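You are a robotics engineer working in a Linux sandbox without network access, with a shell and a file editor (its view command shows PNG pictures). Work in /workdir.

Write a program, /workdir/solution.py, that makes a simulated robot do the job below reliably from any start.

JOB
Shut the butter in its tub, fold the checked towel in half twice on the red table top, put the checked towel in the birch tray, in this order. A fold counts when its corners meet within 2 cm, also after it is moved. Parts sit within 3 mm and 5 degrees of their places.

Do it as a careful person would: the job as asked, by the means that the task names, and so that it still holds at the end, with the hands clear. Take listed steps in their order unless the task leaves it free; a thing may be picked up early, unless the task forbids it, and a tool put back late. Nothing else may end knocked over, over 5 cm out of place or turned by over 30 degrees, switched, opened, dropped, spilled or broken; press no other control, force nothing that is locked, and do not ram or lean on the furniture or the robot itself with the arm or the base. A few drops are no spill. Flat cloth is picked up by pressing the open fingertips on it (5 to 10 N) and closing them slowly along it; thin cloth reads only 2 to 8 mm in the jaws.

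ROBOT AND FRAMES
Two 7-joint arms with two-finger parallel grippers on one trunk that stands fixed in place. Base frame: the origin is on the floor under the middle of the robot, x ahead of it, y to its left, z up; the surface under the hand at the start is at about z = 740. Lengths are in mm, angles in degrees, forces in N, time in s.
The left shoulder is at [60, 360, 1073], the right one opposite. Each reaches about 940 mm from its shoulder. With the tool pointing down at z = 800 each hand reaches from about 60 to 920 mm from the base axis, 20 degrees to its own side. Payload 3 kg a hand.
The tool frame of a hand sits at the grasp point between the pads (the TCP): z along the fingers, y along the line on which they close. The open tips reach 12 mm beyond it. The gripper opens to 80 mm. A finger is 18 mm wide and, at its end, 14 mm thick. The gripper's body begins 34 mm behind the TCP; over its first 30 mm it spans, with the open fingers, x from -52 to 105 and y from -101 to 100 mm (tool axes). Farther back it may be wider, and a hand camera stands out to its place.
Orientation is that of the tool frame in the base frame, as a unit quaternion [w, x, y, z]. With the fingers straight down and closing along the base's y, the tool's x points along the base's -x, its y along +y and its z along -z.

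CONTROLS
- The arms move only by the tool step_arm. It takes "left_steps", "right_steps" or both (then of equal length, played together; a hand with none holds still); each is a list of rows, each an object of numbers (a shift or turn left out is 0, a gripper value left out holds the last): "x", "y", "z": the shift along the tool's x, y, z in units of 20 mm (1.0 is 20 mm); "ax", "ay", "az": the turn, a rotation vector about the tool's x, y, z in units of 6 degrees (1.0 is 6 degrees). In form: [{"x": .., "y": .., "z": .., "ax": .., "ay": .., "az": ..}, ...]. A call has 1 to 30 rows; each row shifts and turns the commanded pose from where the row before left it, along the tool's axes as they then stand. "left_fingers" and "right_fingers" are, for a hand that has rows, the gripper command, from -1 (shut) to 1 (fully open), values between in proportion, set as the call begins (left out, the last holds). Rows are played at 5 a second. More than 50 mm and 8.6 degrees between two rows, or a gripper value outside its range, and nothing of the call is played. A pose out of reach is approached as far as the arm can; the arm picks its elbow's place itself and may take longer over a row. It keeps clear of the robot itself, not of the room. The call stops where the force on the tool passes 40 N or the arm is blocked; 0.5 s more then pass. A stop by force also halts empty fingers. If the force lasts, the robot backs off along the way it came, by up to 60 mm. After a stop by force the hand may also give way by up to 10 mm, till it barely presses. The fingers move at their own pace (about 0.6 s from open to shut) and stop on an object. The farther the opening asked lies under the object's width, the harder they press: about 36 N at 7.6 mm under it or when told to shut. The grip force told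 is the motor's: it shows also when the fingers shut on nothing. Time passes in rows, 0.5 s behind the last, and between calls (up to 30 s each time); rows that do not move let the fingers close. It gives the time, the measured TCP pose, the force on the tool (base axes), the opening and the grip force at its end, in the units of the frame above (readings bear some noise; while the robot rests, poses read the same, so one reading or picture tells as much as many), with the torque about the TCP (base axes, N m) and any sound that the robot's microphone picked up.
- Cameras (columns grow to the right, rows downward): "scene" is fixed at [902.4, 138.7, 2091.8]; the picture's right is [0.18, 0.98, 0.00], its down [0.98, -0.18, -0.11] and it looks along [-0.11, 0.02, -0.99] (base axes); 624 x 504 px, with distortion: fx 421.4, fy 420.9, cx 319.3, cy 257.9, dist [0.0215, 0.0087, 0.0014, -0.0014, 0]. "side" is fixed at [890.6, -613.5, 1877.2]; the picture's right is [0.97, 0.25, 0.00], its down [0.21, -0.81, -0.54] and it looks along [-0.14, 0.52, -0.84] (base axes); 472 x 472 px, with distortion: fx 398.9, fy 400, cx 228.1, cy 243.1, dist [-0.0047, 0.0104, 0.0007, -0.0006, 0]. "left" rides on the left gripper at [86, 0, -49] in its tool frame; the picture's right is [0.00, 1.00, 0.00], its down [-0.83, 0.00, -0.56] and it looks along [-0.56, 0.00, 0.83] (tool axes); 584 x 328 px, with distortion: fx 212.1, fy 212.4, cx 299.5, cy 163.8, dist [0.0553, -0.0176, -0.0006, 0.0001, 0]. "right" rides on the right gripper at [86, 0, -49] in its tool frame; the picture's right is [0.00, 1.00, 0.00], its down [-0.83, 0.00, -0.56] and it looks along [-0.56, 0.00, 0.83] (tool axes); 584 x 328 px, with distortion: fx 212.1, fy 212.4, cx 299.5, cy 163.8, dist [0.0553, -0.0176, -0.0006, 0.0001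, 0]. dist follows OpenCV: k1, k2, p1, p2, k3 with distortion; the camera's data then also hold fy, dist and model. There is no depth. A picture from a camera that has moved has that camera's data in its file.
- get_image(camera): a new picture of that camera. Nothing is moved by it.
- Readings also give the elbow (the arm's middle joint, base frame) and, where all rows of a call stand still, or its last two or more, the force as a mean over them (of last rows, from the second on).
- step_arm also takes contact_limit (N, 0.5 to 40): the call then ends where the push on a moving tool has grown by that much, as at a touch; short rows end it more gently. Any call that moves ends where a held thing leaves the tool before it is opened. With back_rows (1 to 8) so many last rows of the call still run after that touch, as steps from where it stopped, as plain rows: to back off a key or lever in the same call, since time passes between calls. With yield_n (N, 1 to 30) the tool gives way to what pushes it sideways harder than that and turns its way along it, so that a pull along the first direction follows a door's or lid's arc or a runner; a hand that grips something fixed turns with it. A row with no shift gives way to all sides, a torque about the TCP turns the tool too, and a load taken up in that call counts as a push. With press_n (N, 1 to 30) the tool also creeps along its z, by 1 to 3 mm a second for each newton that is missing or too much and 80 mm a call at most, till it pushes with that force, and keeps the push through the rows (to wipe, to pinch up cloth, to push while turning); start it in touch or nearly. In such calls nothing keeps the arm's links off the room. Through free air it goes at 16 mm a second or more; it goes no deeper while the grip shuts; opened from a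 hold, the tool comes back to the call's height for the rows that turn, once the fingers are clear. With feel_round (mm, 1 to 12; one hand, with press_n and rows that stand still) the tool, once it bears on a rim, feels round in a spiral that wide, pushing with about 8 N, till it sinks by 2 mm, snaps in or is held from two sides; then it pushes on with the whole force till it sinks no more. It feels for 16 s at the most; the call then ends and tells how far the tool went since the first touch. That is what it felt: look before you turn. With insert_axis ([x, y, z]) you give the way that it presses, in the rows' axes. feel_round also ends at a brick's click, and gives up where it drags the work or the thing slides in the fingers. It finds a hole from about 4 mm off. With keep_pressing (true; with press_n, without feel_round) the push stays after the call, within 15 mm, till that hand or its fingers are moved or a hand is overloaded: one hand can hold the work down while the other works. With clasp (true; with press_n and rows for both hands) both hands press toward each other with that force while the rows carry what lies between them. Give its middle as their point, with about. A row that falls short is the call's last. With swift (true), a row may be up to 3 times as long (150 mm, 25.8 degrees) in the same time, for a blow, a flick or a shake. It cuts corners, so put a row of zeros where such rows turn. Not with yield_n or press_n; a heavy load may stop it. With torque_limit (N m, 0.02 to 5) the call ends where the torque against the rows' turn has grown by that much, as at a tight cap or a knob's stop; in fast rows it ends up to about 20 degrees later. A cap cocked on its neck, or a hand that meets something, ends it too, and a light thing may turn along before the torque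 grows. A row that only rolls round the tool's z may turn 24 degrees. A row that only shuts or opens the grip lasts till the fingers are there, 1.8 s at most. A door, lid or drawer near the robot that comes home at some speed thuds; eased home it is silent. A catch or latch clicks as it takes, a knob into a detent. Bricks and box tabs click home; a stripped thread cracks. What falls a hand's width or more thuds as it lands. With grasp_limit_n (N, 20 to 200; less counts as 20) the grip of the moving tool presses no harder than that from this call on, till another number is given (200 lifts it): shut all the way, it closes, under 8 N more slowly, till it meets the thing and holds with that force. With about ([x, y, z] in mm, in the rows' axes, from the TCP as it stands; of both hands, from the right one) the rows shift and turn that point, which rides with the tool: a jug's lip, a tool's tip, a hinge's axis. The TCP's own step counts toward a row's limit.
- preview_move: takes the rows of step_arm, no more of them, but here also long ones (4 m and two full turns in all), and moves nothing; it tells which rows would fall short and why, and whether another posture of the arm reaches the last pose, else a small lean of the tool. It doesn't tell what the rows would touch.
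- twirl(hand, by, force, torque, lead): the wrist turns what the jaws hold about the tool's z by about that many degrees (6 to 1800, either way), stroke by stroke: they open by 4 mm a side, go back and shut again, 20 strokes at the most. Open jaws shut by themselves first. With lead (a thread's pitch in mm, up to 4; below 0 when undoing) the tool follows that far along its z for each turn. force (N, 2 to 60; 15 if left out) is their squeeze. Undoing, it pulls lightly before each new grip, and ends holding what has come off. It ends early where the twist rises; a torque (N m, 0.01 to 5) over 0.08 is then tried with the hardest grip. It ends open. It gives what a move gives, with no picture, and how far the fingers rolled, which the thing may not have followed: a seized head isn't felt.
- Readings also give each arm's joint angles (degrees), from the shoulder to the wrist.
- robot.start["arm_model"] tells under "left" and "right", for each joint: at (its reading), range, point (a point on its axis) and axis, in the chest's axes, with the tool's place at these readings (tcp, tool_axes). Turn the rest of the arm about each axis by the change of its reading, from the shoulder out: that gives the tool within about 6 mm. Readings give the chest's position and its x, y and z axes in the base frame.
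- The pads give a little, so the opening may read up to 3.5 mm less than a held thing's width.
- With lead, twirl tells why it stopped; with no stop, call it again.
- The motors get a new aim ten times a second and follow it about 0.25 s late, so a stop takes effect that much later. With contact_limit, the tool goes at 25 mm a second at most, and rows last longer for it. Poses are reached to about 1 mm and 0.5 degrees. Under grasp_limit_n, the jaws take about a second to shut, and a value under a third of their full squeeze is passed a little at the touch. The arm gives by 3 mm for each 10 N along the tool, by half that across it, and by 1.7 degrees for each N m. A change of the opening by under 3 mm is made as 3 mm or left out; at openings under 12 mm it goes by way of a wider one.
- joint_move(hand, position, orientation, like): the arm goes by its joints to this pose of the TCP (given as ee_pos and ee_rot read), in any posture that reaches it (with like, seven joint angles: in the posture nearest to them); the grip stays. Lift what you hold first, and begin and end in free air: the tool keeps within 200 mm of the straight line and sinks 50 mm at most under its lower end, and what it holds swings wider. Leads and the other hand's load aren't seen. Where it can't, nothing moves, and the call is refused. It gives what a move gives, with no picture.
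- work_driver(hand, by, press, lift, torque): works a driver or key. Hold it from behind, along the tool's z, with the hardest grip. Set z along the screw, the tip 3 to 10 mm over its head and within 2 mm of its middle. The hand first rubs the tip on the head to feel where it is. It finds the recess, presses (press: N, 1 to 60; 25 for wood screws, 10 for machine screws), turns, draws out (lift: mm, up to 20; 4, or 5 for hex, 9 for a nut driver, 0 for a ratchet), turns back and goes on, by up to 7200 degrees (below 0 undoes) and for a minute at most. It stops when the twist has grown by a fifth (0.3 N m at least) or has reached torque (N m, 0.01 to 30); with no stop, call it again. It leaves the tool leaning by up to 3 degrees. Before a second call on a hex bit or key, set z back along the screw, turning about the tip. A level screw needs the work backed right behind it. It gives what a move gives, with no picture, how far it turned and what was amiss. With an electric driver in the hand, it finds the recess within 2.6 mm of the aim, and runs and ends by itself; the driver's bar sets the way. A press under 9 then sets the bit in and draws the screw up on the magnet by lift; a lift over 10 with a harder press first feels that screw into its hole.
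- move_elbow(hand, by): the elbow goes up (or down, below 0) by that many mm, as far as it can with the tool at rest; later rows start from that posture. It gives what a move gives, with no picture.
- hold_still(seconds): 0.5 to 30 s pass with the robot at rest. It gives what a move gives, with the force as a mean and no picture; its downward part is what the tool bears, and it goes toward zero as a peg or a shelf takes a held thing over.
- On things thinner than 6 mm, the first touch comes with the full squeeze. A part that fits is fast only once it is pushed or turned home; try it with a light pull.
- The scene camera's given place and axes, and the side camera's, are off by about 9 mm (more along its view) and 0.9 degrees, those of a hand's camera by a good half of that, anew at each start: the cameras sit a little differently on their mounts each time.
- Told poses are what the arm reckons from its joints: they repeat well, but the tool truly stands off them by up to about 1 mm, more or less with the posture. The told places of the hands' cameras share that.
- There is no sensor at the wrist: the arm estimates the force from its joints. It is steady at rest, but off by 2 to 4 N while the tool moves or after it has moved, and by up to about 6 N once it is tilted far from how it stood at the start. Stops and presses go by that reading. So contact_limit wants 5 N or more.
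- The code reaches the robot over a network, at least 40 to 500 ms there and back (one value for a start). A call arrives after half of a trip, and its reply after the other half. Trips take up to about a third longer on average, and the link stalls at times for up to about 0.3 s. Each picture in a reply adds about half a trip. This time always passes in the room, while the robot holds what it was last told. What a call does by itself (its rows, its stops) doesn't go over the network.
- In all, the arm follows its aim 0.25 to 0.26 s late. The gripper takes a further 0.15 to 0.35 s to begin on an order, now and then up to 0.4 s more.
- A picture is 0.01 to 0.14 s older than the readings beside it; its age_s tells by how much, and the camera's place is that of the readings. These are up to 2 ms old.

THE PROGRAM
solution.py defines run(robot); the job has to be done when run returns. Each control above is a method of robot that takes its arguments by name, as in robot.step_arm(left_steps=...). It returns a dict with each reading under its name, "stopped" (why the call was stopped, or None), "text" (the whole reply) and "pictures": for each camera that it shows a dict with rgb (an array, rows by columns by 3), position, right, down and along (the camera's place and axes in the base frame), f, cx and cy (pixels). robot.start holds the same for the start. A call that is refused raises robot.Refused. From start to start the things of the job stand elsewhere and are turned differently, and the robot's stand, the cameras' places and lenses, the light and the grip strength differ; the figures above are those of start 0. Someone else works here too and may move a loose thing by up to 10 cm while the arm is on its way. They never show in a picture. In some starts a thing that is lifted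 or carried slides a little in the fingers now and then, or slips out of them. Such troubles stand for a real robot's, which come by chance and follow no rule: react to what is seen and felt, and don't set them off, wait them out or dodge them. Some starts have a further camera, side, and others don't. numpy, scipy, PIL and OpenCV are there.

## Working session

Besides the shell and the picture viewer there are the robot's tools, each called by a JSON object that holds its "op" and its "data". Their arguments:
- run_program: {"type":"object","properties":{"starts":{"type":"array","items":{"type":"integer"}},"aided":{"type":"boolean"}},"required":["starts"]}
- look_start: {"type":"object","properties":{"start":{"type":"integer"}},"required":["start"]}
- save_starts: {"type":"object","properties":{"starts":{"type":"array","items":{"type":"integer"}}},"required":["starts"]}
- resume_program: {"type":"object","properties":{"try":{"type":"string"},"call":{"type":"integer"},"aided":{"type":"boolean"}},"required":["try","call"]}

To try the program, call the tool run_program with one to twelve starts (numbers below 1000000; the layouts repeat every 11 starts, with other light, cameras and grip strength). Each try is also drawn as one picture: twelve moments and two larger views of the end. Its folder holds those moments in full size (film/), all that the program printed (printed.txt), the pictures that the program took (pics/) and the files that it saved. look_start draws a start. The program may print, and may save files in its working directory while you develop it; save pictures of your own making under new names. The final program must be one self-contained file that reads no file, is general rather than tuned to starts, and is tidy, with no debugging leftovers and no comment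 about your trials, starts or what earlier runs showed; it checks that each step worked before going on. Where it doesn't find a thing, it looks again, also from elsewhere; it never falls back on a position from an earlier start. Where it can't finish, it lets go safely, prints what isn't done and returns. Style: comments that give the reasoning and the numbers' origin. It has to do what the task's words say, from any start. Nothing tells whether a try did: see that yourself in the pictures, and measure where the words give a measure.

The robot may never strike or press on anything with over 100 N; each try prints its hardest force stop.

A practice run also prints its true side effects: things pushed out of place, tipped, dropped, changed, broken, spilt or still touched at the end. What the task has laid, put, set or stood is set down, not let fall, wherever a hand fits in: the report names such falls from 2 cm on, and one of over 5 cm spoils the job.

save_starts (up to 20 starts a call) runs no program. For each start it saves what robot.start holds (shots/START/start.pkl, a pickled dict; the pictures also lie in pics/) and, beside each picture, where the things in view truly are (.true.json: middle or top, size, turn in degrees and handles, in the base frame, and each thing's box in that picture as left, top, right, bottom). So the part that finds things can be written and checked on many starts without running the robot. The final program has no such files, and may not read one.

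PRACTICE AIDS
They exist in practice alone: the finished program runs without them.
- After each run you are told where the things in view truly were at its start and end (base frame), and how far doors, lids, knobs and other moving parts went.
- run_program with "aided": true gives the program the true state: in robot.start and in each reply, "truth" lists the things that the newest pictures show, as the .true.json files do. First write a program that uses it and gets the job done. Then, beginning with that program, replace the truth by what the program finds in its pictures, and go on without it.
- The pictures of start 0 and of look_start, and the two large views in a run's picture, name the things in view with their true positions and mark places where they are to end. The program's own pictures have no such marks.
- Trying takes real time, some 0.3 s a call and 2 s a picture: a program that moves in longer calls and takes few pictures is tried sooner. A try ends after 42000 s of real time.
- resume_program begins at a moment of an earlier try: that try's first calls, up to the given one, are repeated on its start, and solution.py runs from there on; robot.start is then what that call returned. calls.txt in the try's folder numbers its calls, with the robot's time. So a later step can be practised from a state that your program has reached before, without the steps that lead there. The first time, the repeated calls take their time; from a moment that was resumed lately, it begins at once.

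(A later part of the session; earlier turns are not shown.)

View /workdir/dev/m.png

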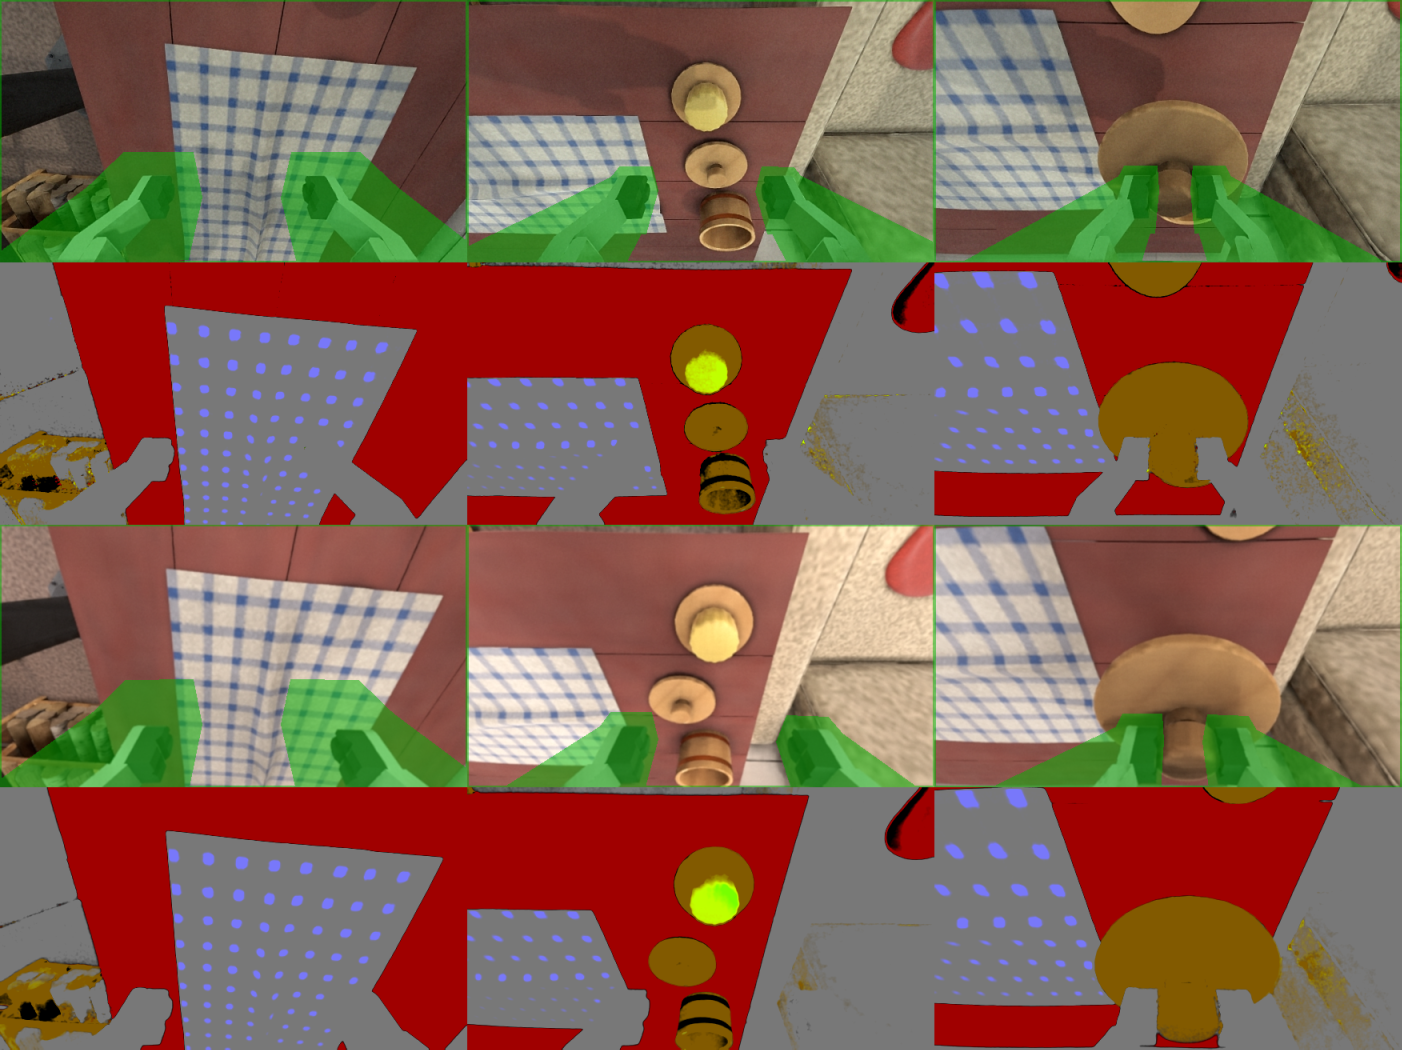

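```bash
cd /workdir; ls; ls dev; cat dev/p1.py
```

```text
dev
pics
runs
shots
solution.py
start0
crop.py
e1.py
e10.py
e11.py
e12.py
e13.py
e14.py
e15.py
e16.py
e17.py
e2.py
e3.py
e4.py
e5.py
e6.py
e7.py
e8.py
e9.py
gs.py
gs2.py
h10.py
h12.py
lib0.py
m.png
mont.py
mounts.pkl
p1.py
sc0.png
sc12.png
sc16.png
sc4.png
sc8.png
t1.py
t2.py
t3.py
t4.py
tl.py
v1.py
vlib.py
"""Shut the butter in its tub, fold the checked towel twice and lay it in the birch tray.

Lengths are in mm and angles in degrees. Once the table is measured, all places are in its
frame: x runs away from the robot from the near edge, y to the left, z up from the top.
A hand's pose is (place of the fingertips, tool axes).

The towel is never pinched off the top, because a pinch lifts only the upper layers of a
folded one. It is slid till a strip stands over the near edge, and taken there by its faces.
"""
from collections import namedtuple

import cv2
import numpy as np
from scipy.optimize import least_squares
from scipy.spatial.transform import Rotation

# The robot, from its description.
HANDS = ('left', 'right')
SIDE = {'left': 1, 'right': -1}
TABLE_HEIGHT = 740.0
TIP = 12.0                                  # the fingertips lie this far beyond the TCP
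CAMERA = np.array([86.0, 0.0, -49.0 - TIP])  # a hand's camera, from its fingertips
SHOULDER = np.array([60.0, 360.0, 1073.0])
MOUNT_PLAY = np.array([5, 5, 5, 0.5, 0.5, 0.5])  # how far off a hand camera sits, mm and degrees
DOWN = np.diag([-1.0, 1.0, -1.0])           # fingers down, camera on the robot's side
UP = np.array([0.0, 0.0, 1.0])

# The things, measured in pictures. A round thing is known by the circles that show as edges:
# (radius, height over its foot, half, step). The half is the one turned to the camera, the
# other one, or both; the step says whether the brighter side lies inside or outside, and
# PLAIN that no edge may show there. `face` is (radius, height) of a ring of its own colour.
NEAR, FAR, BOTH = 1, -1, 0
INSIDE, OUTSIDE, PLAIN = 1, -1, 0
Shape = namedtuple('Shape', 'name colour face circles')
HOOPS = [(47.5, 52, NEAR, INSIDE), (47.5, 44, NEAR, OUTSIDE),
         (47.2, 14, NEAR, INSIDE), (47.0, 6, NEAR, OUTSIDE)]
TUB = Shape('tub', 'wood', (44, 60), [(41, 60, BOTH, OUTSIDE), (47, 60, FAR, INSIDE)] + HOOPS)
TUB_WALL = Shape('tub', 'wood', None, HOOPS)
LID = Shape('lid', 'wood', (36, 15),
            [(48, 8, NEAR, INSIDE), (47.7, 15, FAR, INSIDE), (39, 15, BOTH, PLAIN)])
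BUTTER = Shape('butter', 'butter', (13, 36), [(21.7, 35.5, FAR, INSIDE), (22.5, 0.5, NEAR, INSIDE)])
BUTTER_WIDTH, BUTTER_HEIGHT = 45.0, 36.0
TUB_RADIUS, TUB_HEIGHT, TUB_FLOOR = 47.0, 60.0, 12.0
LID_DISC, LID_HEIGHT, LID_PLUG, KNOB_WIDTH = 15.0, 38.0, 7.0, 27.0
TRAY_SIZE, TRAY_RIM, TRAY_FLOOR, TRAY_WALL = np.array([305.0, 235.0]), 28.0, 5.0, 6.5

Round = namedtuple('Round', 'foot axis score')
Rect = namedtuple('Rect', 'centre angle size')  # size: along the angle, and across it


class Setback(Exception):
    """A step went wrong, and may be tried again after a new look."""


class Failed(Exception):
    """The job can't be finished."""


# ---------------------------------------------------------------------------- geometry

def unit(vector):
    return vector / (np.linalg.norm(vector, axis=-1, keepdims=True) + 1e-12)


def wrap(angle, period=360.0):
    return (angle + period / 2) % period - period / 2


def bearing(vector):
    return float(np.degrees(np.arctan2(vector[1], vector[0])))


def toward(angle):
    return np.array([np.cos(np.radians(angle)), np.sin(np.radians(angle))])


def at(place, z):
    return np.array([place[0], place[1], z], float)


def turn(axis, angle):
    return Rotation.from_euler(axis, angle, degrees=True).as_matrix()


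def swing(tilt):
    """The turn by two angles about the level axes x and y."""
    return Rotation.from_rotvec(np.radians([tilt[0], tilt[1], 0.0])).as_matrix()


def facing(yaw=0.0, lean=0.0, heading=0.0, roll=0.0):
    """Tool axes: fingers down and turned by yaw, then their tips swung out along heading."""
    return turn('z', heading) @ turn('y', -lean) @ turn('x', roll) @ turn('z', yaw - heading) @ DOWN


def slope(axis):
    return float(np.degrees(np.arccos(np.clip(axis[2], -1, 1))))


def grid(low, high, step, z):
    x, y = np.meshgrid(np.arange(low[0], high[0], step), np.arange(low[1], high[1], step),
                       indexing='ij')
    return np.stack([x, y, np.full_like(x, z)], -1)


def rect_axes(rect):
    return np.array([toward(rect.angle), toward(rect.angle + 90)])


def corners(rect):
    signs = np.array([[1, 1], [-1, 1], [-1, -1], [1, -1]])
    return rect.centre + (signs * rect.size / 2) @ rect_axes(rect)


def aligned(rect, angle):
    """The same rectangle, told along the side that lies nearest to angle."""
    quarters = round(wrap(angle - rect.angle) / 90)
    return Rect(rect.centre, angle + wrap(rect.angle - angle, 90),
                rect.size[::-1] if quarters % 2 else rect.size)


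def grown(mask, pixels):
    """The mask widened by so many pixels, or narrowed if that is below 0."""
    disc = cv2.getStructuringElement(cv2.MORPH_ELLIPSE, (2 * abs(pixels) + 1,) * 2)
    change = cv2.dilate if pixels > 0 else cv2.erode
    return change(mask.astype(np.uint8), disc, borderValue=0) > 0


def best_blob(mask, weight):
    """The connected part of the mask that holds the most weight; empty if none holds any."""
    count, labels = cv2.connectedComponents(mask.astype(np.uint8))
    sums = np.bincount(labels.ravel(), (weight * mask).ravel(), count)
    return (labels == sums.argmax()) & mask & (sums.max() > 0)


# ---------------------------------------------------------------------------- pictures

class View:
    """A hand camera's picture, with its colours sorted and its place in the table's frame."""

    def __init__(self, picture, frame, mount, hand_pose, opening):
        origin, axes = frame
        camera_axes = np.column_stack([picture[key] for key in ('right', 'down', 'along')])
        self.told = (np.asarray(picture['position']) - origin) @ axes, axes.T @ camera_axes
        self.focal = np.array([picture['f'], picture.get('fy', picture['f'])])
        self.middle = np.array([picture['cx'], picture['cy']])
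        self.distortion = picture.get('dist', np.zeros(5))
        self.remount(np.zeros(6) if mount is None else mount)
        self._sort_colours(picture['rgb'].astype(np.float32))
        self.free = np.zeros(picture['rgb'].shape[:2], np.float32)
        self.free[2:-2, 2:-2] = 1
        # Till the camera's mount is known, the fingers may show 10 mm off their told place.
        self._hide_fingers(hand_pose, opening, 12.0 if mount is None else 2.5)

    def remount(self, mount):
        place, axes = self.told
        self.place = place + axes @ mount[:3]
        self.axes = axes @ Rotation.from_rotvec(np.radians(mount[3:])).as_matrix()

    def _sort_colours(self, rgb):
        # Log ratios (green to red, blue to green) don't change in shadow. They are about
        # (-0.52, -0.10) for the table, (-0.27, -0.44) for wood, (-0.10, -0.52) for butter,
        # (-0.05, -0.08) for the towel's white and (0.13, 0.26) for its blue. The table,
        # which is always in view, serves to take the camera's colour cast out.
        logs = np.log(cv2.GaussianBlur(rgb, (0, 0), 0.7) + 4)
        green, blue = logs[..., 1] - logs[..., 0], logs[..., 2] - logs[..., 1]
        reddish = (np.abs(green + 0.53) < 0.16) & (np.abs(blue + 0.08) < 0.18)
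        if reddish.mean() > 0.03:
            green = green - np.median(green[reddish]) - 0.52
            blue = blue - np.median(blue[reddish]) - 0.10

        def over(value, limit, width=0.12):
            return np.clip((value - limit) / width + 0.5, 0, 1)

        self.layers = {
            'table': over(-green, 0.34) * over(green, -0.8) * over(blue, -0.27),
            'cloth': over(green, -0.27) * over(blue, -0.27),
            'blue': over(blue, 0.1) * over(green, -0.02),
            'wood': over(green, -0.45) * over(-green, 0.12) * over(-blue, 0.27),
            'butter': over(green, -0.185) * over(-blue, 0.32),
            'checks': rgb[..., 0],
            'shade': logs[..., 1]}

    def _hide_fingers(self, hand_pose, opening, margin):
        # Each finger is a pad 18 by 14 mm, on a shank that runs back and outward.
        tip, axes = hand_pose
        pad = [(-margin, margin), (14 + margin, margin), (-margin, -24), (18 + margin, -24)]
        shank = [(-margin, -12), (14 + margin, -4), (8 - margin, -60), (62 + margin, -46)]
        for side in (1, -1):
            for part in (pad, shank):
                self.hide(np.array([tip + axes @ [x, side * (opening / 2 + y), z]
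                                    for y, z in part for x in (-9 - margin, 9 + margin)]))

    def hide(self, points):
        """Leave out what lies behind the convex body that the points span."""
        outline = cv2.convexHull(np.round(self.pixels(points)).astype(np.int32))
        cv2.fillConvexPoly(self.free, outline, 0)

    def pixels(self, points):
        x, y, depth = np.moveaxis((points - self.place) @ self.axes, -1, 0)
        depth = np.maximum(depth, 1e-3)
        # The lens model folds back far outside the picture, so rays are cut off just outside.
        x, y = np.clip(x / depth, -1.7, 1.7), np.clip(y / depth, -1.1, 1.1)
        k1, k2, p1, p2, k3 = self.distortion
        r = x * x + y * y
        gain = 1 + r * (k1 + r * (k2 + r * k3))
        return self.middle + self.focal * np.stack(
            [x * gain + 2 * p1 * x * y + p2 * (r + 2 * x * x),
             y * gain + p1 * (r + 2 * y * y) + 2 * p2 * x * y], -1)

    def sample(self, points, *names):
        """Where the points (rows by columns by 3) can be seen, and the named layers there."""
        pixels = self.pixels(points).astype(np.float32)
        free, *values = [cv2.remap(layer, pixels, None, cv2.INTER_LINEAR)
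                         for layer in [self.free] + [self.layers[name] for name in names]]
        return [free > 0.99] + values


def merged(views, points, *names):
    """Masks over a grid of points, each point taken from the camera most nearly above it."""
    nearest = np.full(points.shape[:2], np.inf)
    masks = np.zeros((len(names),) + nearest.shape, bool)
    for view in views:
        free, *values = view.sample(points, *names)
        slant = np.linalg.norm(points[..., :2] - view.place[:2], axis=-1) / view.place[2]
        better = free & (slant < nearest)
        nearest[better] = slant[better]
        masks[:, better] = np.array(values)[:, better] > 0.5
    return masks


# ---------------------------------------------------------------------------- calibration

def calibrate(views, towel):
    """The error of one camera's mount, from views of the open towel at several yaws.

    With the right mount all views put each check in the same place. The checks repeat, so
    the towel's outline is brought to agree first, and the checks only after that.
    """
    low, high = corners(towel).min(0) - 40, corners(towel).max(0) + 40
    mount = _agree_on_outline(views, grid(low, high, 5.0, 1.0))
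    for view in views:
        view.remount(mount)
    rays, known = _match_checks(views, grid(low, high, 1.0, 1.0))
    if len(rays) < 30:
        raise Setback('too little of the towel shows to adjust the cameras')

    def misfit(trial):
        for view in views:
            view.remount(trial)
        places = np.array([view.place for view in views])
        lines = np.einsum('kab,nkb->nka', np.array([view.axes for view in views]), rays)
        across = (np.eye(3) - lines[..., None] * lines[..., None, :]) * known[..., None, None]
        spots = np.linalg.solve(across.sum(1), np.einsum('nkab,kb->na', across, places)[..., None])
        misses = np.einsum('nkab,nkb->nka', across, spots[:, None, :, 0] - places)[known]
        # Rays meet within some 0.4 mm. Flat cloth lies 1.5 mm high; creases drop out as outliers.
        return np.r_[misses.ravel() / 0.4, spots[:, 2, 0] - 1.5, trial / MOUNT_PLAY]

    mount = least_squares(misfit, mount, loss='cauchy', x_scale=MOUNT_PLAY).x
    if np.median(np.abs(misfit(mount))) > 1:
        raise Setback('the views of the towel disagree')
    return mount


def _agree_on_outline(views, points):
    seen = np.array([grown(view.sample(points)[0], -4) for view in views])

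    def misfit(trial):
        for view in views:
            view.remount(trial)
        maps = seen * [cv2.GaussianBlur(view.sample(points, 'cloth')[1], (0, 0), 1.5)
                       for view in views]
        mean = maps.sum(0) / np.maximum(seen.sum(0), 1)
        return np.r_[(maps - mean)[seen], 0.3 * trial / MOUNT_PLAY]

    mount = np.zeros(6)
    for _ in range(6):
        slopes = np.column_stack([(misfit(mount + 0.2 * step) - misfit(mount - 0.2 * step)) / 0.4
                                  for step in np.diag(MOUNT_PLAY)])
        mount = mount - MOUNT_PLAY * np.linalg.lstsq(slopes, misfit(mount), rcond=None)[0]
    return mount


def _match_checks(views, points):
    """Rays (in camera axes) to spots of the pattern that three or more views show."""
    half, reach = 20, 7  # a patch spans one 35 mm check; the search stays within a quarter
    plans = [view.sample(points, 'checks') for view in views]
    window = np.ones((2 * (half + reach) + 1,) * 2, np.uint8)
    seen = [cv2.erode(free.astype(np.uint8), window, borderValue=0) for free, _ in plans]

    def cut(k, i, j, size):
        return plans[k][1][i - size:i + size + 1, j - size:j + size + 1]

    def peak(before, top, after):
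        return (before - after) / (2 * (before - 2 * top + after) - 1e-9)

    rays, known = [], []
    for i in range(40, points.shape[0] - 39, half):
        for j in range(40, points.shape[1] - 39, half):
            showing = sorted((k for k in range(len(views)) if seen[k][i, j]),
                             key=lambda k: np.linalg.norm(views[k].place - points[i, j]))
            found = {}
            for k in showing:
                fit = cv2.matchTemplate(cut(k, i, j, half + reach), cut(showing[0], i, j, half),
                                        cv2.TM_CCOEFF_NORMED)
                a, b = np.unravel_index(fit.argmax(), fit.shape)
                if fit[a, b] > 0.85 and 0 < a < 2 * reach and 0 < b < 2 * reach:
                    shift = [a + peak(*fit[a - 1:a + 2, b]), b + peak(*fit[a, b - 1:b + 2]), reach]
                    found[k] = unit(points[i, j] + shift - reach - views[k].place) @ views[k].axes
            if len(found) >= 3:
                rays.append([found.get(k, UP) for k in range(len(views))])
                known.append([k in found for k in range(len(views))])
    return np.array(rays), np.array(known)


# ---------------------------------------------------------------------------- round things

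def rings(tilts, count):
    """For each tilt the thing's axis, and count directions round that axis."""
    turns = Rotation.from_rotvec(np.radians(np.c_[tilts, np.zeros(len(tilts))])).as_matrix()
    angles = np.linspace(0, 2 * np.pi, count, endpoint=False)
    spokes = np.c_[np.cos(angles), np.sin(angles), np.zeros(count)]
    return turns[:, None, :, 2], np.einsum('nab,kb->nka', turns, spokes)


def edge_score(views, shape, poses, blur, count):
    """How well the shape's circles lie on edges: up to 1, for rows of (x, y, z, two tilts)."""
    axis, spokes = rings(poses[:, 3:], count)
    # Wood is told from its ground by brightness, butter from its wooden board by colour.
    layer, contrast = ('shade', 0.45) if shape.colour == 'wood' else ('butter', 0.8)
    total, seen, due, flaws = np.zeros((4, len(poses)))
    for view in views:
        for radius, height, half, step in shape.circles:
            points = poses[:, None, :3] + axis * height + spokes * radius
            sight = view.place - points
            shown = half * (spokes * sight).sum(-1) >= 0
            pixel = np.linalg.norm(sight, axis=-1, keepdims=True) / view.focal[0]
            span = spokes * (5.0 if step == PLAIN else np.maximum(1.3 * pixel, blur))
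            free_in, inner = view.sample(points - span, layer)
            free_out, outer = view.sample(points + span, layer)
            free = shown & free_in & free_out
            edge = np.tanh((inner - outer) / contrast) * free
            if step == PLAIN:
                flaws += np.abs(edge).sum(1)
            else:
                total += step * edge.sum(1)
                seen += free.sum(1)
                due += shown.sum(1)
    # A thing may be half hidden, but a short piece of a curve proves nothing.
    return (total - flaws) / np.maximum(seen, np.maximum(0.55 * due, 0.3 * count * len(views)))


def fit_round(views, shape, foot, free=2, axis=UP, step=2.0):
    """The best pose near the given one; free is 2 (x, y), 3 (and z) or 5 (and the tilts)."""
    pose = np.r_[foot, unit(np.cross(UP, axis))[:2] * slope(axis)]
    # Height and place trade off along the line of sight, so height is varied along that line.
    moves = np.diag([1, 1, 1, 1.5, 1.5])
    moves[2, :3] = 1.5 * unit(views[0].place - foot)
    lattice = np.array(np.meshgrid(*[(0, -1, 1)] * free)).reshape(free, -1).T @ moves[:free]
    while step > 0.2:
        for _ in range(12):
            scores = edge_score(views, shape, pose + step * lattice, step, 60)
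            pose = pose + step * lattice[scores.argmax()]
            if scores.argmax() == 0:
                break
        step /= 2
    return Round(pose[:3], swing(pose[3:])[:, 2], float(scores.max()))


def find_round(views, shape, low, high, heights=(0.0,), free=2):
    """The best match for the shape between two corners on the table, or None."""
    found = []
    for z in heights:
        feet = grid(low, high, 2.5, z)
        if shape.face:
            radius, height = shape.face
            spokes = rings(np.zeros((1, 2)), 8)[1][0]
            votes = sum(merged(views, feet + spoke * radius + UP * height, shape.colour)[0]
                        .astype(int) for spoke in spokes)
            feet = feet[votes >= 4]
        poses = np.pad(feet.reshape(-1, 3), ((0, 0), (0, 2)))
        if not len(poses):
            continue
        scores = np.concatenate([edge_score(views, shape, part, 2.0, 24)
                                 for part in np.array_split(poses, len(poses) // 8000 + 1)])
        for _ in range(2):
            foot = poses[scores.argmax(), :3]
            found.append(fit_round(views, shape, foot, free))
            scores[np.linalg.norm(poses[:, :3] - foot, axis=1) < 15] = -1
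    return max(found, key=lambda thing: thing.score, default=None)
```

```bash
cd /workdir/dev; cat lib0.py; cat e12.py
```

```text
import time, pickle, builtins
_lf=open('log.txt','w')
def print(*a): builtins.print(*a,file=_lf,flush=True)
import numpy as np, cv2
from scipy.spatial.transform import Rotation as Rot

def down(yaw=0., lean=0., roll=0.):
    base = np.diag([-1., 1., -1.])
    return Rot.from_euler('z', yaw, degrees=True).as_matrix() @ Rot.from_euler('y', -lean, degrees=True).as_matrix() @ Rot.from_euler('x', roll, degrees=True).as_matrix() @ base

class Rig:
    def __init__(s, robot):
        s.robot = robot; s.last = robot.start; s.n = 0; s.log=[]
    def pose(s, h):
        q = s.last[h + '_ee_rot']
        return np.array(s.last[h + '_ee_pos'], float), Rot.from_quat([q[1], q[2], q[3], q[0]]).as_matrix()
    def call(s, name, **kw):
        t=time.time()
        r = getattr(s.robot, name)(**kw)
        s.dt=time.time()-t
        if 'left_ee_pos' in r: s.last = r
        return r
    def rows(s, h, poses):
        p, R = s.pose(h); out = []
        for q, S in poses:
            d = R.T @ (q - p) / 20; w = np.degrees(Rot.from_matrix(R.T @ S).as_rotvec()) / 6
            out.append(dict(zip(('x', 'y', 'z', 'ax', 'ay', 'az'), map(float, [*d, *w]))))
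            p, R = q, S
        return out
    def go(s, step=40., turn=8., fingers=None, hold=0, **kw):
        ways = {h: kw.pop(h) for h in ('left', 'right') if h in kw}
        ways = {h: (w if isinstance(w, list) else [w]) for h, w in ways.items()}
        cur = {h: s.pose(h) for h in ways}; paths = {h: [] for h in ways}
        for k in range(len(next(iter(ways.values())))):
            n = 1; tg={}
            for h in ways:
                w = ways[h][k]
                q, S = w if isinstance(w, tuple) else (w, cur[h][1])
                tg[h] = (np.array(q, float), S)
                n = max(n, int(np.ceil(np.linalg.norm(tg[h][0] - cur[h][0]) / step)), int(np.ceil(np.degrees(Rot.from_matrix(cur[h][1].T @ S).magnitude()) / turn)))
            for h in ways:
                (p, R), (q, S) = cur[h], tg[h]; w = Rot.from_matrix(R.T @ S).as_rotvec()
                paths[h] += [(p + (q - p) * i / n, R @ Rot.from_rotvec(w * i / n).as_matrix()) for i in range(1, n + 1)]
                cur[h] = tg[h]
        for h in ways: paths[h] += [paths[h][-1]]*hold
        rows = {h: s.rows(h, paths[h]) for h in ways}
        N = len(next(iter(rows.values())))
        for i in range(0, N, 30):
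            a = {h + '_steps': rows[h][i:i + 30] for h in ways}
            if fingers is not None: a.update({h + '_fingers': fingers / 40 - 1 for h in ways})
            r = s.call('step_arm', **a, **kw)
            if r['stopped']: print('STOP', r['stopped']); break
        for h in ways:
            p,R=s.pose(h)
            print(f"t={r['time_s']:.1f} dt={s.dt:.1f} {h} at {p} err {np.round(p-cur[h][0],1)} {np.degrees(Rot.from_matrix(R.T@cur[h][1]).magnitude()):.1f} F {r[h+'_ft_force']} w {r[h+'_grip_width']} g {r[h+'_gripper_force']} ")
        return r
    def grip(s, hands, w, n=3, **kw):
        a={}
        for h in hands: a[h+'_steps']=[{}]*n; a[h+'_fingers']=w/40-1
        r=s.call('step_arm', **a, **kw)
        for h in hands: print(f"t={r['time_s']:.1f} dt={s.dt:.1f} grip {h} {w} -> {r[h+'_grip_width']} g {r[h+'_gripper_force']} at {r[h+'_ee_pos']} F {r[h+'_ft_force']} {r['stopped']}")
        return r
    def snap(s, cam, tag=''):
        r = s.call('get_image', camera=cam)
        d={k:v for k,v in r.items()}
        d['reading']={k:v for k,v in s.last.items() if k not in('pictures','truth','arm_model')}
        pickle.dump(d, open(f'snap{s.n:03d}_{cam}{tag}.pkl', 'wb')); s.n += 1
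        return r
def thing(r, name, key='centre'):
    for t in r.get('truth') or []:
        if t['name']==name and key in t: return t
def tw(g, tag=''):
    t=thing(g.last,'checked towel')
    if t: c=np.array(t['own_corners']).astype(int); D=lambda i,j:int(np.linalg.norm(c[i]-c[j])); print('TOWEL',tag,c.tolist(),'top',t['top_z'],'open',t['lies_open'],'d01,d32',D(0,1),D(3,2),'d03,d12',D(0,3),D(1,2), {k:v for k,v in t.items() if k not in('own_corners','top_z','lies_open','name','corners','box','centre')})
    return t
def pinch(g,hands,w,press=7,**kw):
    g.grip(hands,w,n=6,press_n=press)
    g.grip(hands,0,n=8,press_n=press,**kw)

def startno(robot):
    return {902.4: 0, 939.1: 1, 844.3: 2, 735.4: 3, 843.7: 4, 752.0: 5, 705.1: 6, 736.9: 7, 569.7: 8, 864.7: 9, 858.7: 10, 886.4: 11, 643.2: 12, 444.6: 13, 650.9: 14, 714.0: 15, 863.7: 16, 799.6: 17, 801.4: 18, 613.8: 19}.get(round(float(robot.start['pictures']['scene']['position'][0]),1))
Z=np.array([0,0,1.]);X=np.array([1.,0,0]);Y=np.array([0,1.,0]);B=['left','right']
def ori(a,s): return down(0,a)@Rot.from_euler('z',90*s,degrees=True).as_matrix()
def tip(p,R): return (np.array(p,float)-12*R[:,2],R)
def jl(g): print('J',g.last['left_joint angles'],g.last['right_joint angles'],g.last['left_elbow'])
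def rz(a): return Rot.from_euler('z',a,degrees=True).as_matrix()
def slide(g,h,p0,yaw0,p1,yaw1,w=80,press=4,z=762):
    p0=np.array([*p0[:2],0.]);p1=np.array([*p1[:2],0.])
    g.go(**{h:[(p0+Z*850,down(yaw0)),p0+Z*z]},fingers=w)
    g.grip([h],w,n=4,press_n=press)
    zz=g.pose(h)[0][2]
    g.go(**{h:(p1+Z*zz,down(yaw1))},step=15,turn=6,press_n=press)
    tw(g,'slid')
    g.go(**{h:p1+Z*880})
    return tw(g,'up')
def ori2(a,s,roll): return down(0,a,-roll*s)@rz(90*s)
EDGE=515.;TZ=740.
def unit(v): return v/np.linalg.norm(v)
def ang(v): return np.degrees(np.arctan2(v[1],v[0]))
def perp(v): return np.array([-v[1],v[0]])
def P3(p,z): return np.array([p[0],p[1],z])
def oc(g): return np.array(thing(g.last,'checked towel')['own_corners'])[:,:2]
def rect(g):
    q=np.array(thing(g.last,'checked towel')['corners'])[:,:2]; ce=q.mean(0)
    e1=(q[1]-q[0]+q[2]-q[3])/2; e2=(q[2]-q[1]+q[3]-q[0])/2
    if np.linalg.norm(e1)<np.linalg.norm(e2): e1,e2=e2,e1
    o=oc(g).mean(0)-ce
    e1=e1*np.sign(e1@o); e2=e2*np.sign(e2@o)
    print('rect',ce.round(),'B dir',ang(e1).round(1),'D dir',ang(e2).round(1),np.linalg.norm(e1).round(),np.linalg.norm(e2).round())
    return ce,e1,e2
def push(g,h,p0,y0,p1,y1,press=8):
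    g.go(**{h:[(P3(p0,840),down(y0)),P3(p0,762)]},fingers=80)
    g.grip([h],80,n=4,press_n=press)
    zz=g.pose(h)[0][2]
    g.go(**{h:(P3(p1,zz),down(y1))},step=18,turn=7,press_n=press)
    g.go(**{h:P3(p1,830)})
    tw(g,'slid')
def wrap(a): return (a+180)%360-180
def fold(g,L,ym,yy,roll,far0,far_t,zt,ends,V):
    A=70
    def both(pts,ym,phi=0.):
        o={}
        for h,s in (('left',1),('right',-1)):
            o[h]=[]
            for x,z,a,f in pts:
                Rz=rz(phi*f); yc=ym[0]+(ym[1]-ym[0])*f
                o[h].append(tip(np.array([x,yc,z])+Rz@np.array([0,s*yy,0]),Rz@ori2(a,s,roll)))
        return o
    wide=max(yy,170)
    g.go(left=tip([465,ym+wide,820],ori2(A,1,roll)),right=tip([465,ym-wide,820],ori2(A,-1,roll)),fingers=76)
    Y=(ym,ym); xg=EDGE-8
    g.go(**both([(460,790,A,0),(460,zt,A,0)],Y))
    g.go(**both([(xg,zt,A,0)],Y),step=20)
    g.grip(B,0,n=3);tw(g,'gripped')
    depth=L-(far0-xg); S=L-depth; print('depth',depth)
    xc=far_t-L/2; H=L/2-depth
    hz=0.62*H; a=100.
    ex=np.sqrt(hz**2+2*a*hz)-a*np.arccosh(1+hz/a)
    xd=far_t-S+ex
    g.go(**both([(xg-15,zt+18,A-5,0),(xd,TZ+hz,45,0),((xd+xc)/2,TZ+0.9*H,20,0),(xc,TZ+H,0,0)],Y),step=25);tw(g,'apex')
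    fl,fr=ends(g); mid=(fl+fr)/2; phi=ang(fl-fr)-90; print('far',fl,fr,phi)
    Y=(ym,mid[1]-np.radians(phi)*depth); far=mid[0]; hl=zt-TZ+V['h']; E=V['E']
    x1=far+5-depth-hl
    g.go(**both([(xc+(x1-xc)*.5,TZ+(H+hl)/2,E,.8),(min(x1,far-depth-V['corr']-6),TZ+hl+3,E,1),(far-depth-V['corr'],TZ+hl,E,1)],Y,phi),step=18)
    tw(g,'laid')
    g.grip(B,70,n=3)
    g.go(**both([(far-depth+5,TZ+45,E,1),(far-depth-10,TZ+130,0,1)],Y,phi),step=25)
    tw(g,'folded')

def push2(g,h,p0,y0,p1,y1,press=8):
    g.go(**{h:[(P3(p0,840),down(y0)),P3(p0,762)]},fingers=80)
    g.grip([h],80,n=4,press_n=press)
    zz=g.pose(h)[0][2]; n=int(abs(y1-y0)//60)+1
    g.go(**{h:[(P3(p0+(p1-p0)*k/n,zz),down(y0+(y1-y0)*k/n)) for k in range(1,n+1)]},step=18,turn=7.6,press_n=press)
    g.go(**{h:P3(p1,830)})
    tw(g,'slid')
def rot2(a): return rz(a)[:2,:2]
def carry(g,tray,V):
    psi=V['psi']
    def frame():
        ce,eb,ed=rect(g); K=ce+eb/2+ed/2; lb,ld=np.linalg.norm(eb),np.linalg.norm(ed); ub,ud=eb/lb,ed/ld
        a=V['a'] if V['a']>0 else lb+V['a']; b=V['b'] if V['b']>0 else ld+V['b']
        G=K-a*ub-b*ud; d=-np.cos(np.radians(psi))*ub-np.sin(np.radians(psi))*ud
        S=max((ce+i*eb/2+j*ed/2-G)@d for i in(1,-1) for j in(1,-1))
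        return ce,G,d,S
    for k in range(3):
        ce,G,d,S=frame(); da=wrap(-ang(d))
        if k==0 and abs(da)>150: da%=360
        off=rot2(da)@(ce-G)
        if abs(da)>20: p1=np.array([670.,-20.])
        else:
            p1=np.array([507+off[0],ce[1]])
            if abs(da)<3 and abs(ce[0]-p1[0])<4: break
        y1=-45+da/2 if abs(da)>20 else (-90 if psi%180<45 else 0)
        push2(g,'left',ce,y1-da,p1,y1)
    g.go(left=([560,230,900],down(-70)))
    ce,G,d,S=frame(); off=rot2(-ang(d))@(ce-G); A=70; ym=G[1]
    def one(pts): return dict(right=[tip([x,ym,z],ori(a,-1)) for x,z,a in pts])
    g.go(**one([(460,800,A),(460,745,A)]),fingers=76)
    g.go(**one([(507,745,A)]),step=20)
    g.snap('right')
    g.grip(['right'],0,n=3);tw(g,'gripped')
    g.go(**one([(507,770,55),(525,830,25),(507+S-90,TZ+S-50,8),(507+S-50,TZ+S+45,8)]),step=20);tw(g,'lifted')
    g.snap('right')
    tc=np.array(tray['top'][:2]); ta=tray['yaw']+90; th=ta+(psi if psi<=90 else psi-180); tu=rot2(ta)[:,0]; d=rot2(th)[:,0]
    Gf=tc-(tu*12 if th-ta<60 else 0)-rot2(th)@off
    def one(pts): return dict(right=[tip(P3(Gf+d*s,745+z),rz(th)@ori(a,-1)) for s,z,a in pts])
    d0=V['drag']; x0=(Gf+d*(S+d0))[0]; a0=float(np.clip((x0-840)/3.2,8,30)) if th-ta<60 else 0; h,a1=V['rel']; print('x0',x0,a0,S)
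    g.go(left=([560,-20,930],down(-70)))
    g.go(**one([(S+d0,S+45,a0)]),step=30,turn=6);tw(g,'over')
    g.go(**one([(S+d0,S+6,a0),(S+d0*.7-40,S-12,a0)]),step=12);tw(g,'touch')
    g.snap('left')
    g.go(**one([(90-38+d0*.15,90,a1),(0.3*h+4,h+8,a1),(0.3*h,h,a1)]),step=16);tw(g,'laid')
    g.snap('right');g.snap('left')
    g.grip(['right'],50,n=3);tw(g,'opened')
    g.go(**one([(0.3*h-22,h+35,a1),(0,150,0)]),step=20);tw(g,'end');rect(g);print(tc,ta)
    g.snap('right')

def run(robot):
    g=Rig(robot); n=startno(robot)
    T=[(35,32,24,(25,20),20),(35,32,24,(45,35),20),(0,21,28,(25,20),20),(0,21,28,(45,35),20),(0,21,45,(25,20),20),(0,21,45,(45,35),20),
       (0,21,79,(45,35),20),(0,21,45,(45,35),40),(20,27,30,(35,25),20),(180,-24,79,(35,25),40),(270,100,-24,(35,25),90),(90,35,21,(35,25),90)][n]
    V=dict(zip(('psi','a','b','rel','drag'),T),h=12,E=-8,corr=3)
    print('VARIANT',V)
    tray=thing(robot.start,'birch tray','top')
    c=oc(g); OV=32
    n=unit(c[3]-c[0]); u=-perp(n); m=(c[0]+c[3])/2; m1=np.array([EDGE-OV,m[1]])
    L,R=m+u*50+n*150,m+u*50-n*150
    g.go(left=[(P3(L,850),ori(0,1)),P3(L,762)], right=[(P3(R,850),ori(0,-1)),P3(R,762)],fingers=10)
    g.grip(B,10,n=4,press_n=8); z=g.pose('left')[0][2]
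    L,R=m1+[50,150],m1+[50,-150]
    g.go(left=P3(L,z), right=P3(R,z),step=18,press_n=8)
    g.go(left=P3(L,800), right=P3(R,800)); tw(g,'drawn')
    c=oc(g)
    fold(g,315,(c[0,1]+c[3,1])/2,197,0,c[1:3,0].mean(),750,742,lambda g:(oc(g)[2],oc(g)[1]),V)
    g.go(left=([560,300,930],down(-90)))
    for k in range(3):
        c=oc(g); a=c[:2].mean(0); b=c[2:].mean(0); u=unit(a-b); p0=(a+b)/2-perp(u)*78
        p1=np.array([EDGE-OV+227.5,0])
        if abs(ang(u))<2 and abs(p0[0]-p1[0])<4: break
        push(g,'right',p0,90+ang(u),p1,90)
    g.go(right=([520,-170,900],down(90)),left=([520,170,900],down(-90)))
    c=oc(g); b=c[2:].mean(0)
    def ends(g):
        c=oc(g); return c[:2].mean(0), c[:2].mean(0)-158*perp(unit(c[:2].mean(0)-np.array([560,b[1]])))
    fold(g,455,b[1]-78,55,12,c[:2,0].mean(),785,743,ends,V)
    g.snap('right')
    g.go(right=([600,-330,900],down(90)))
    carry(g,tray,V)
```

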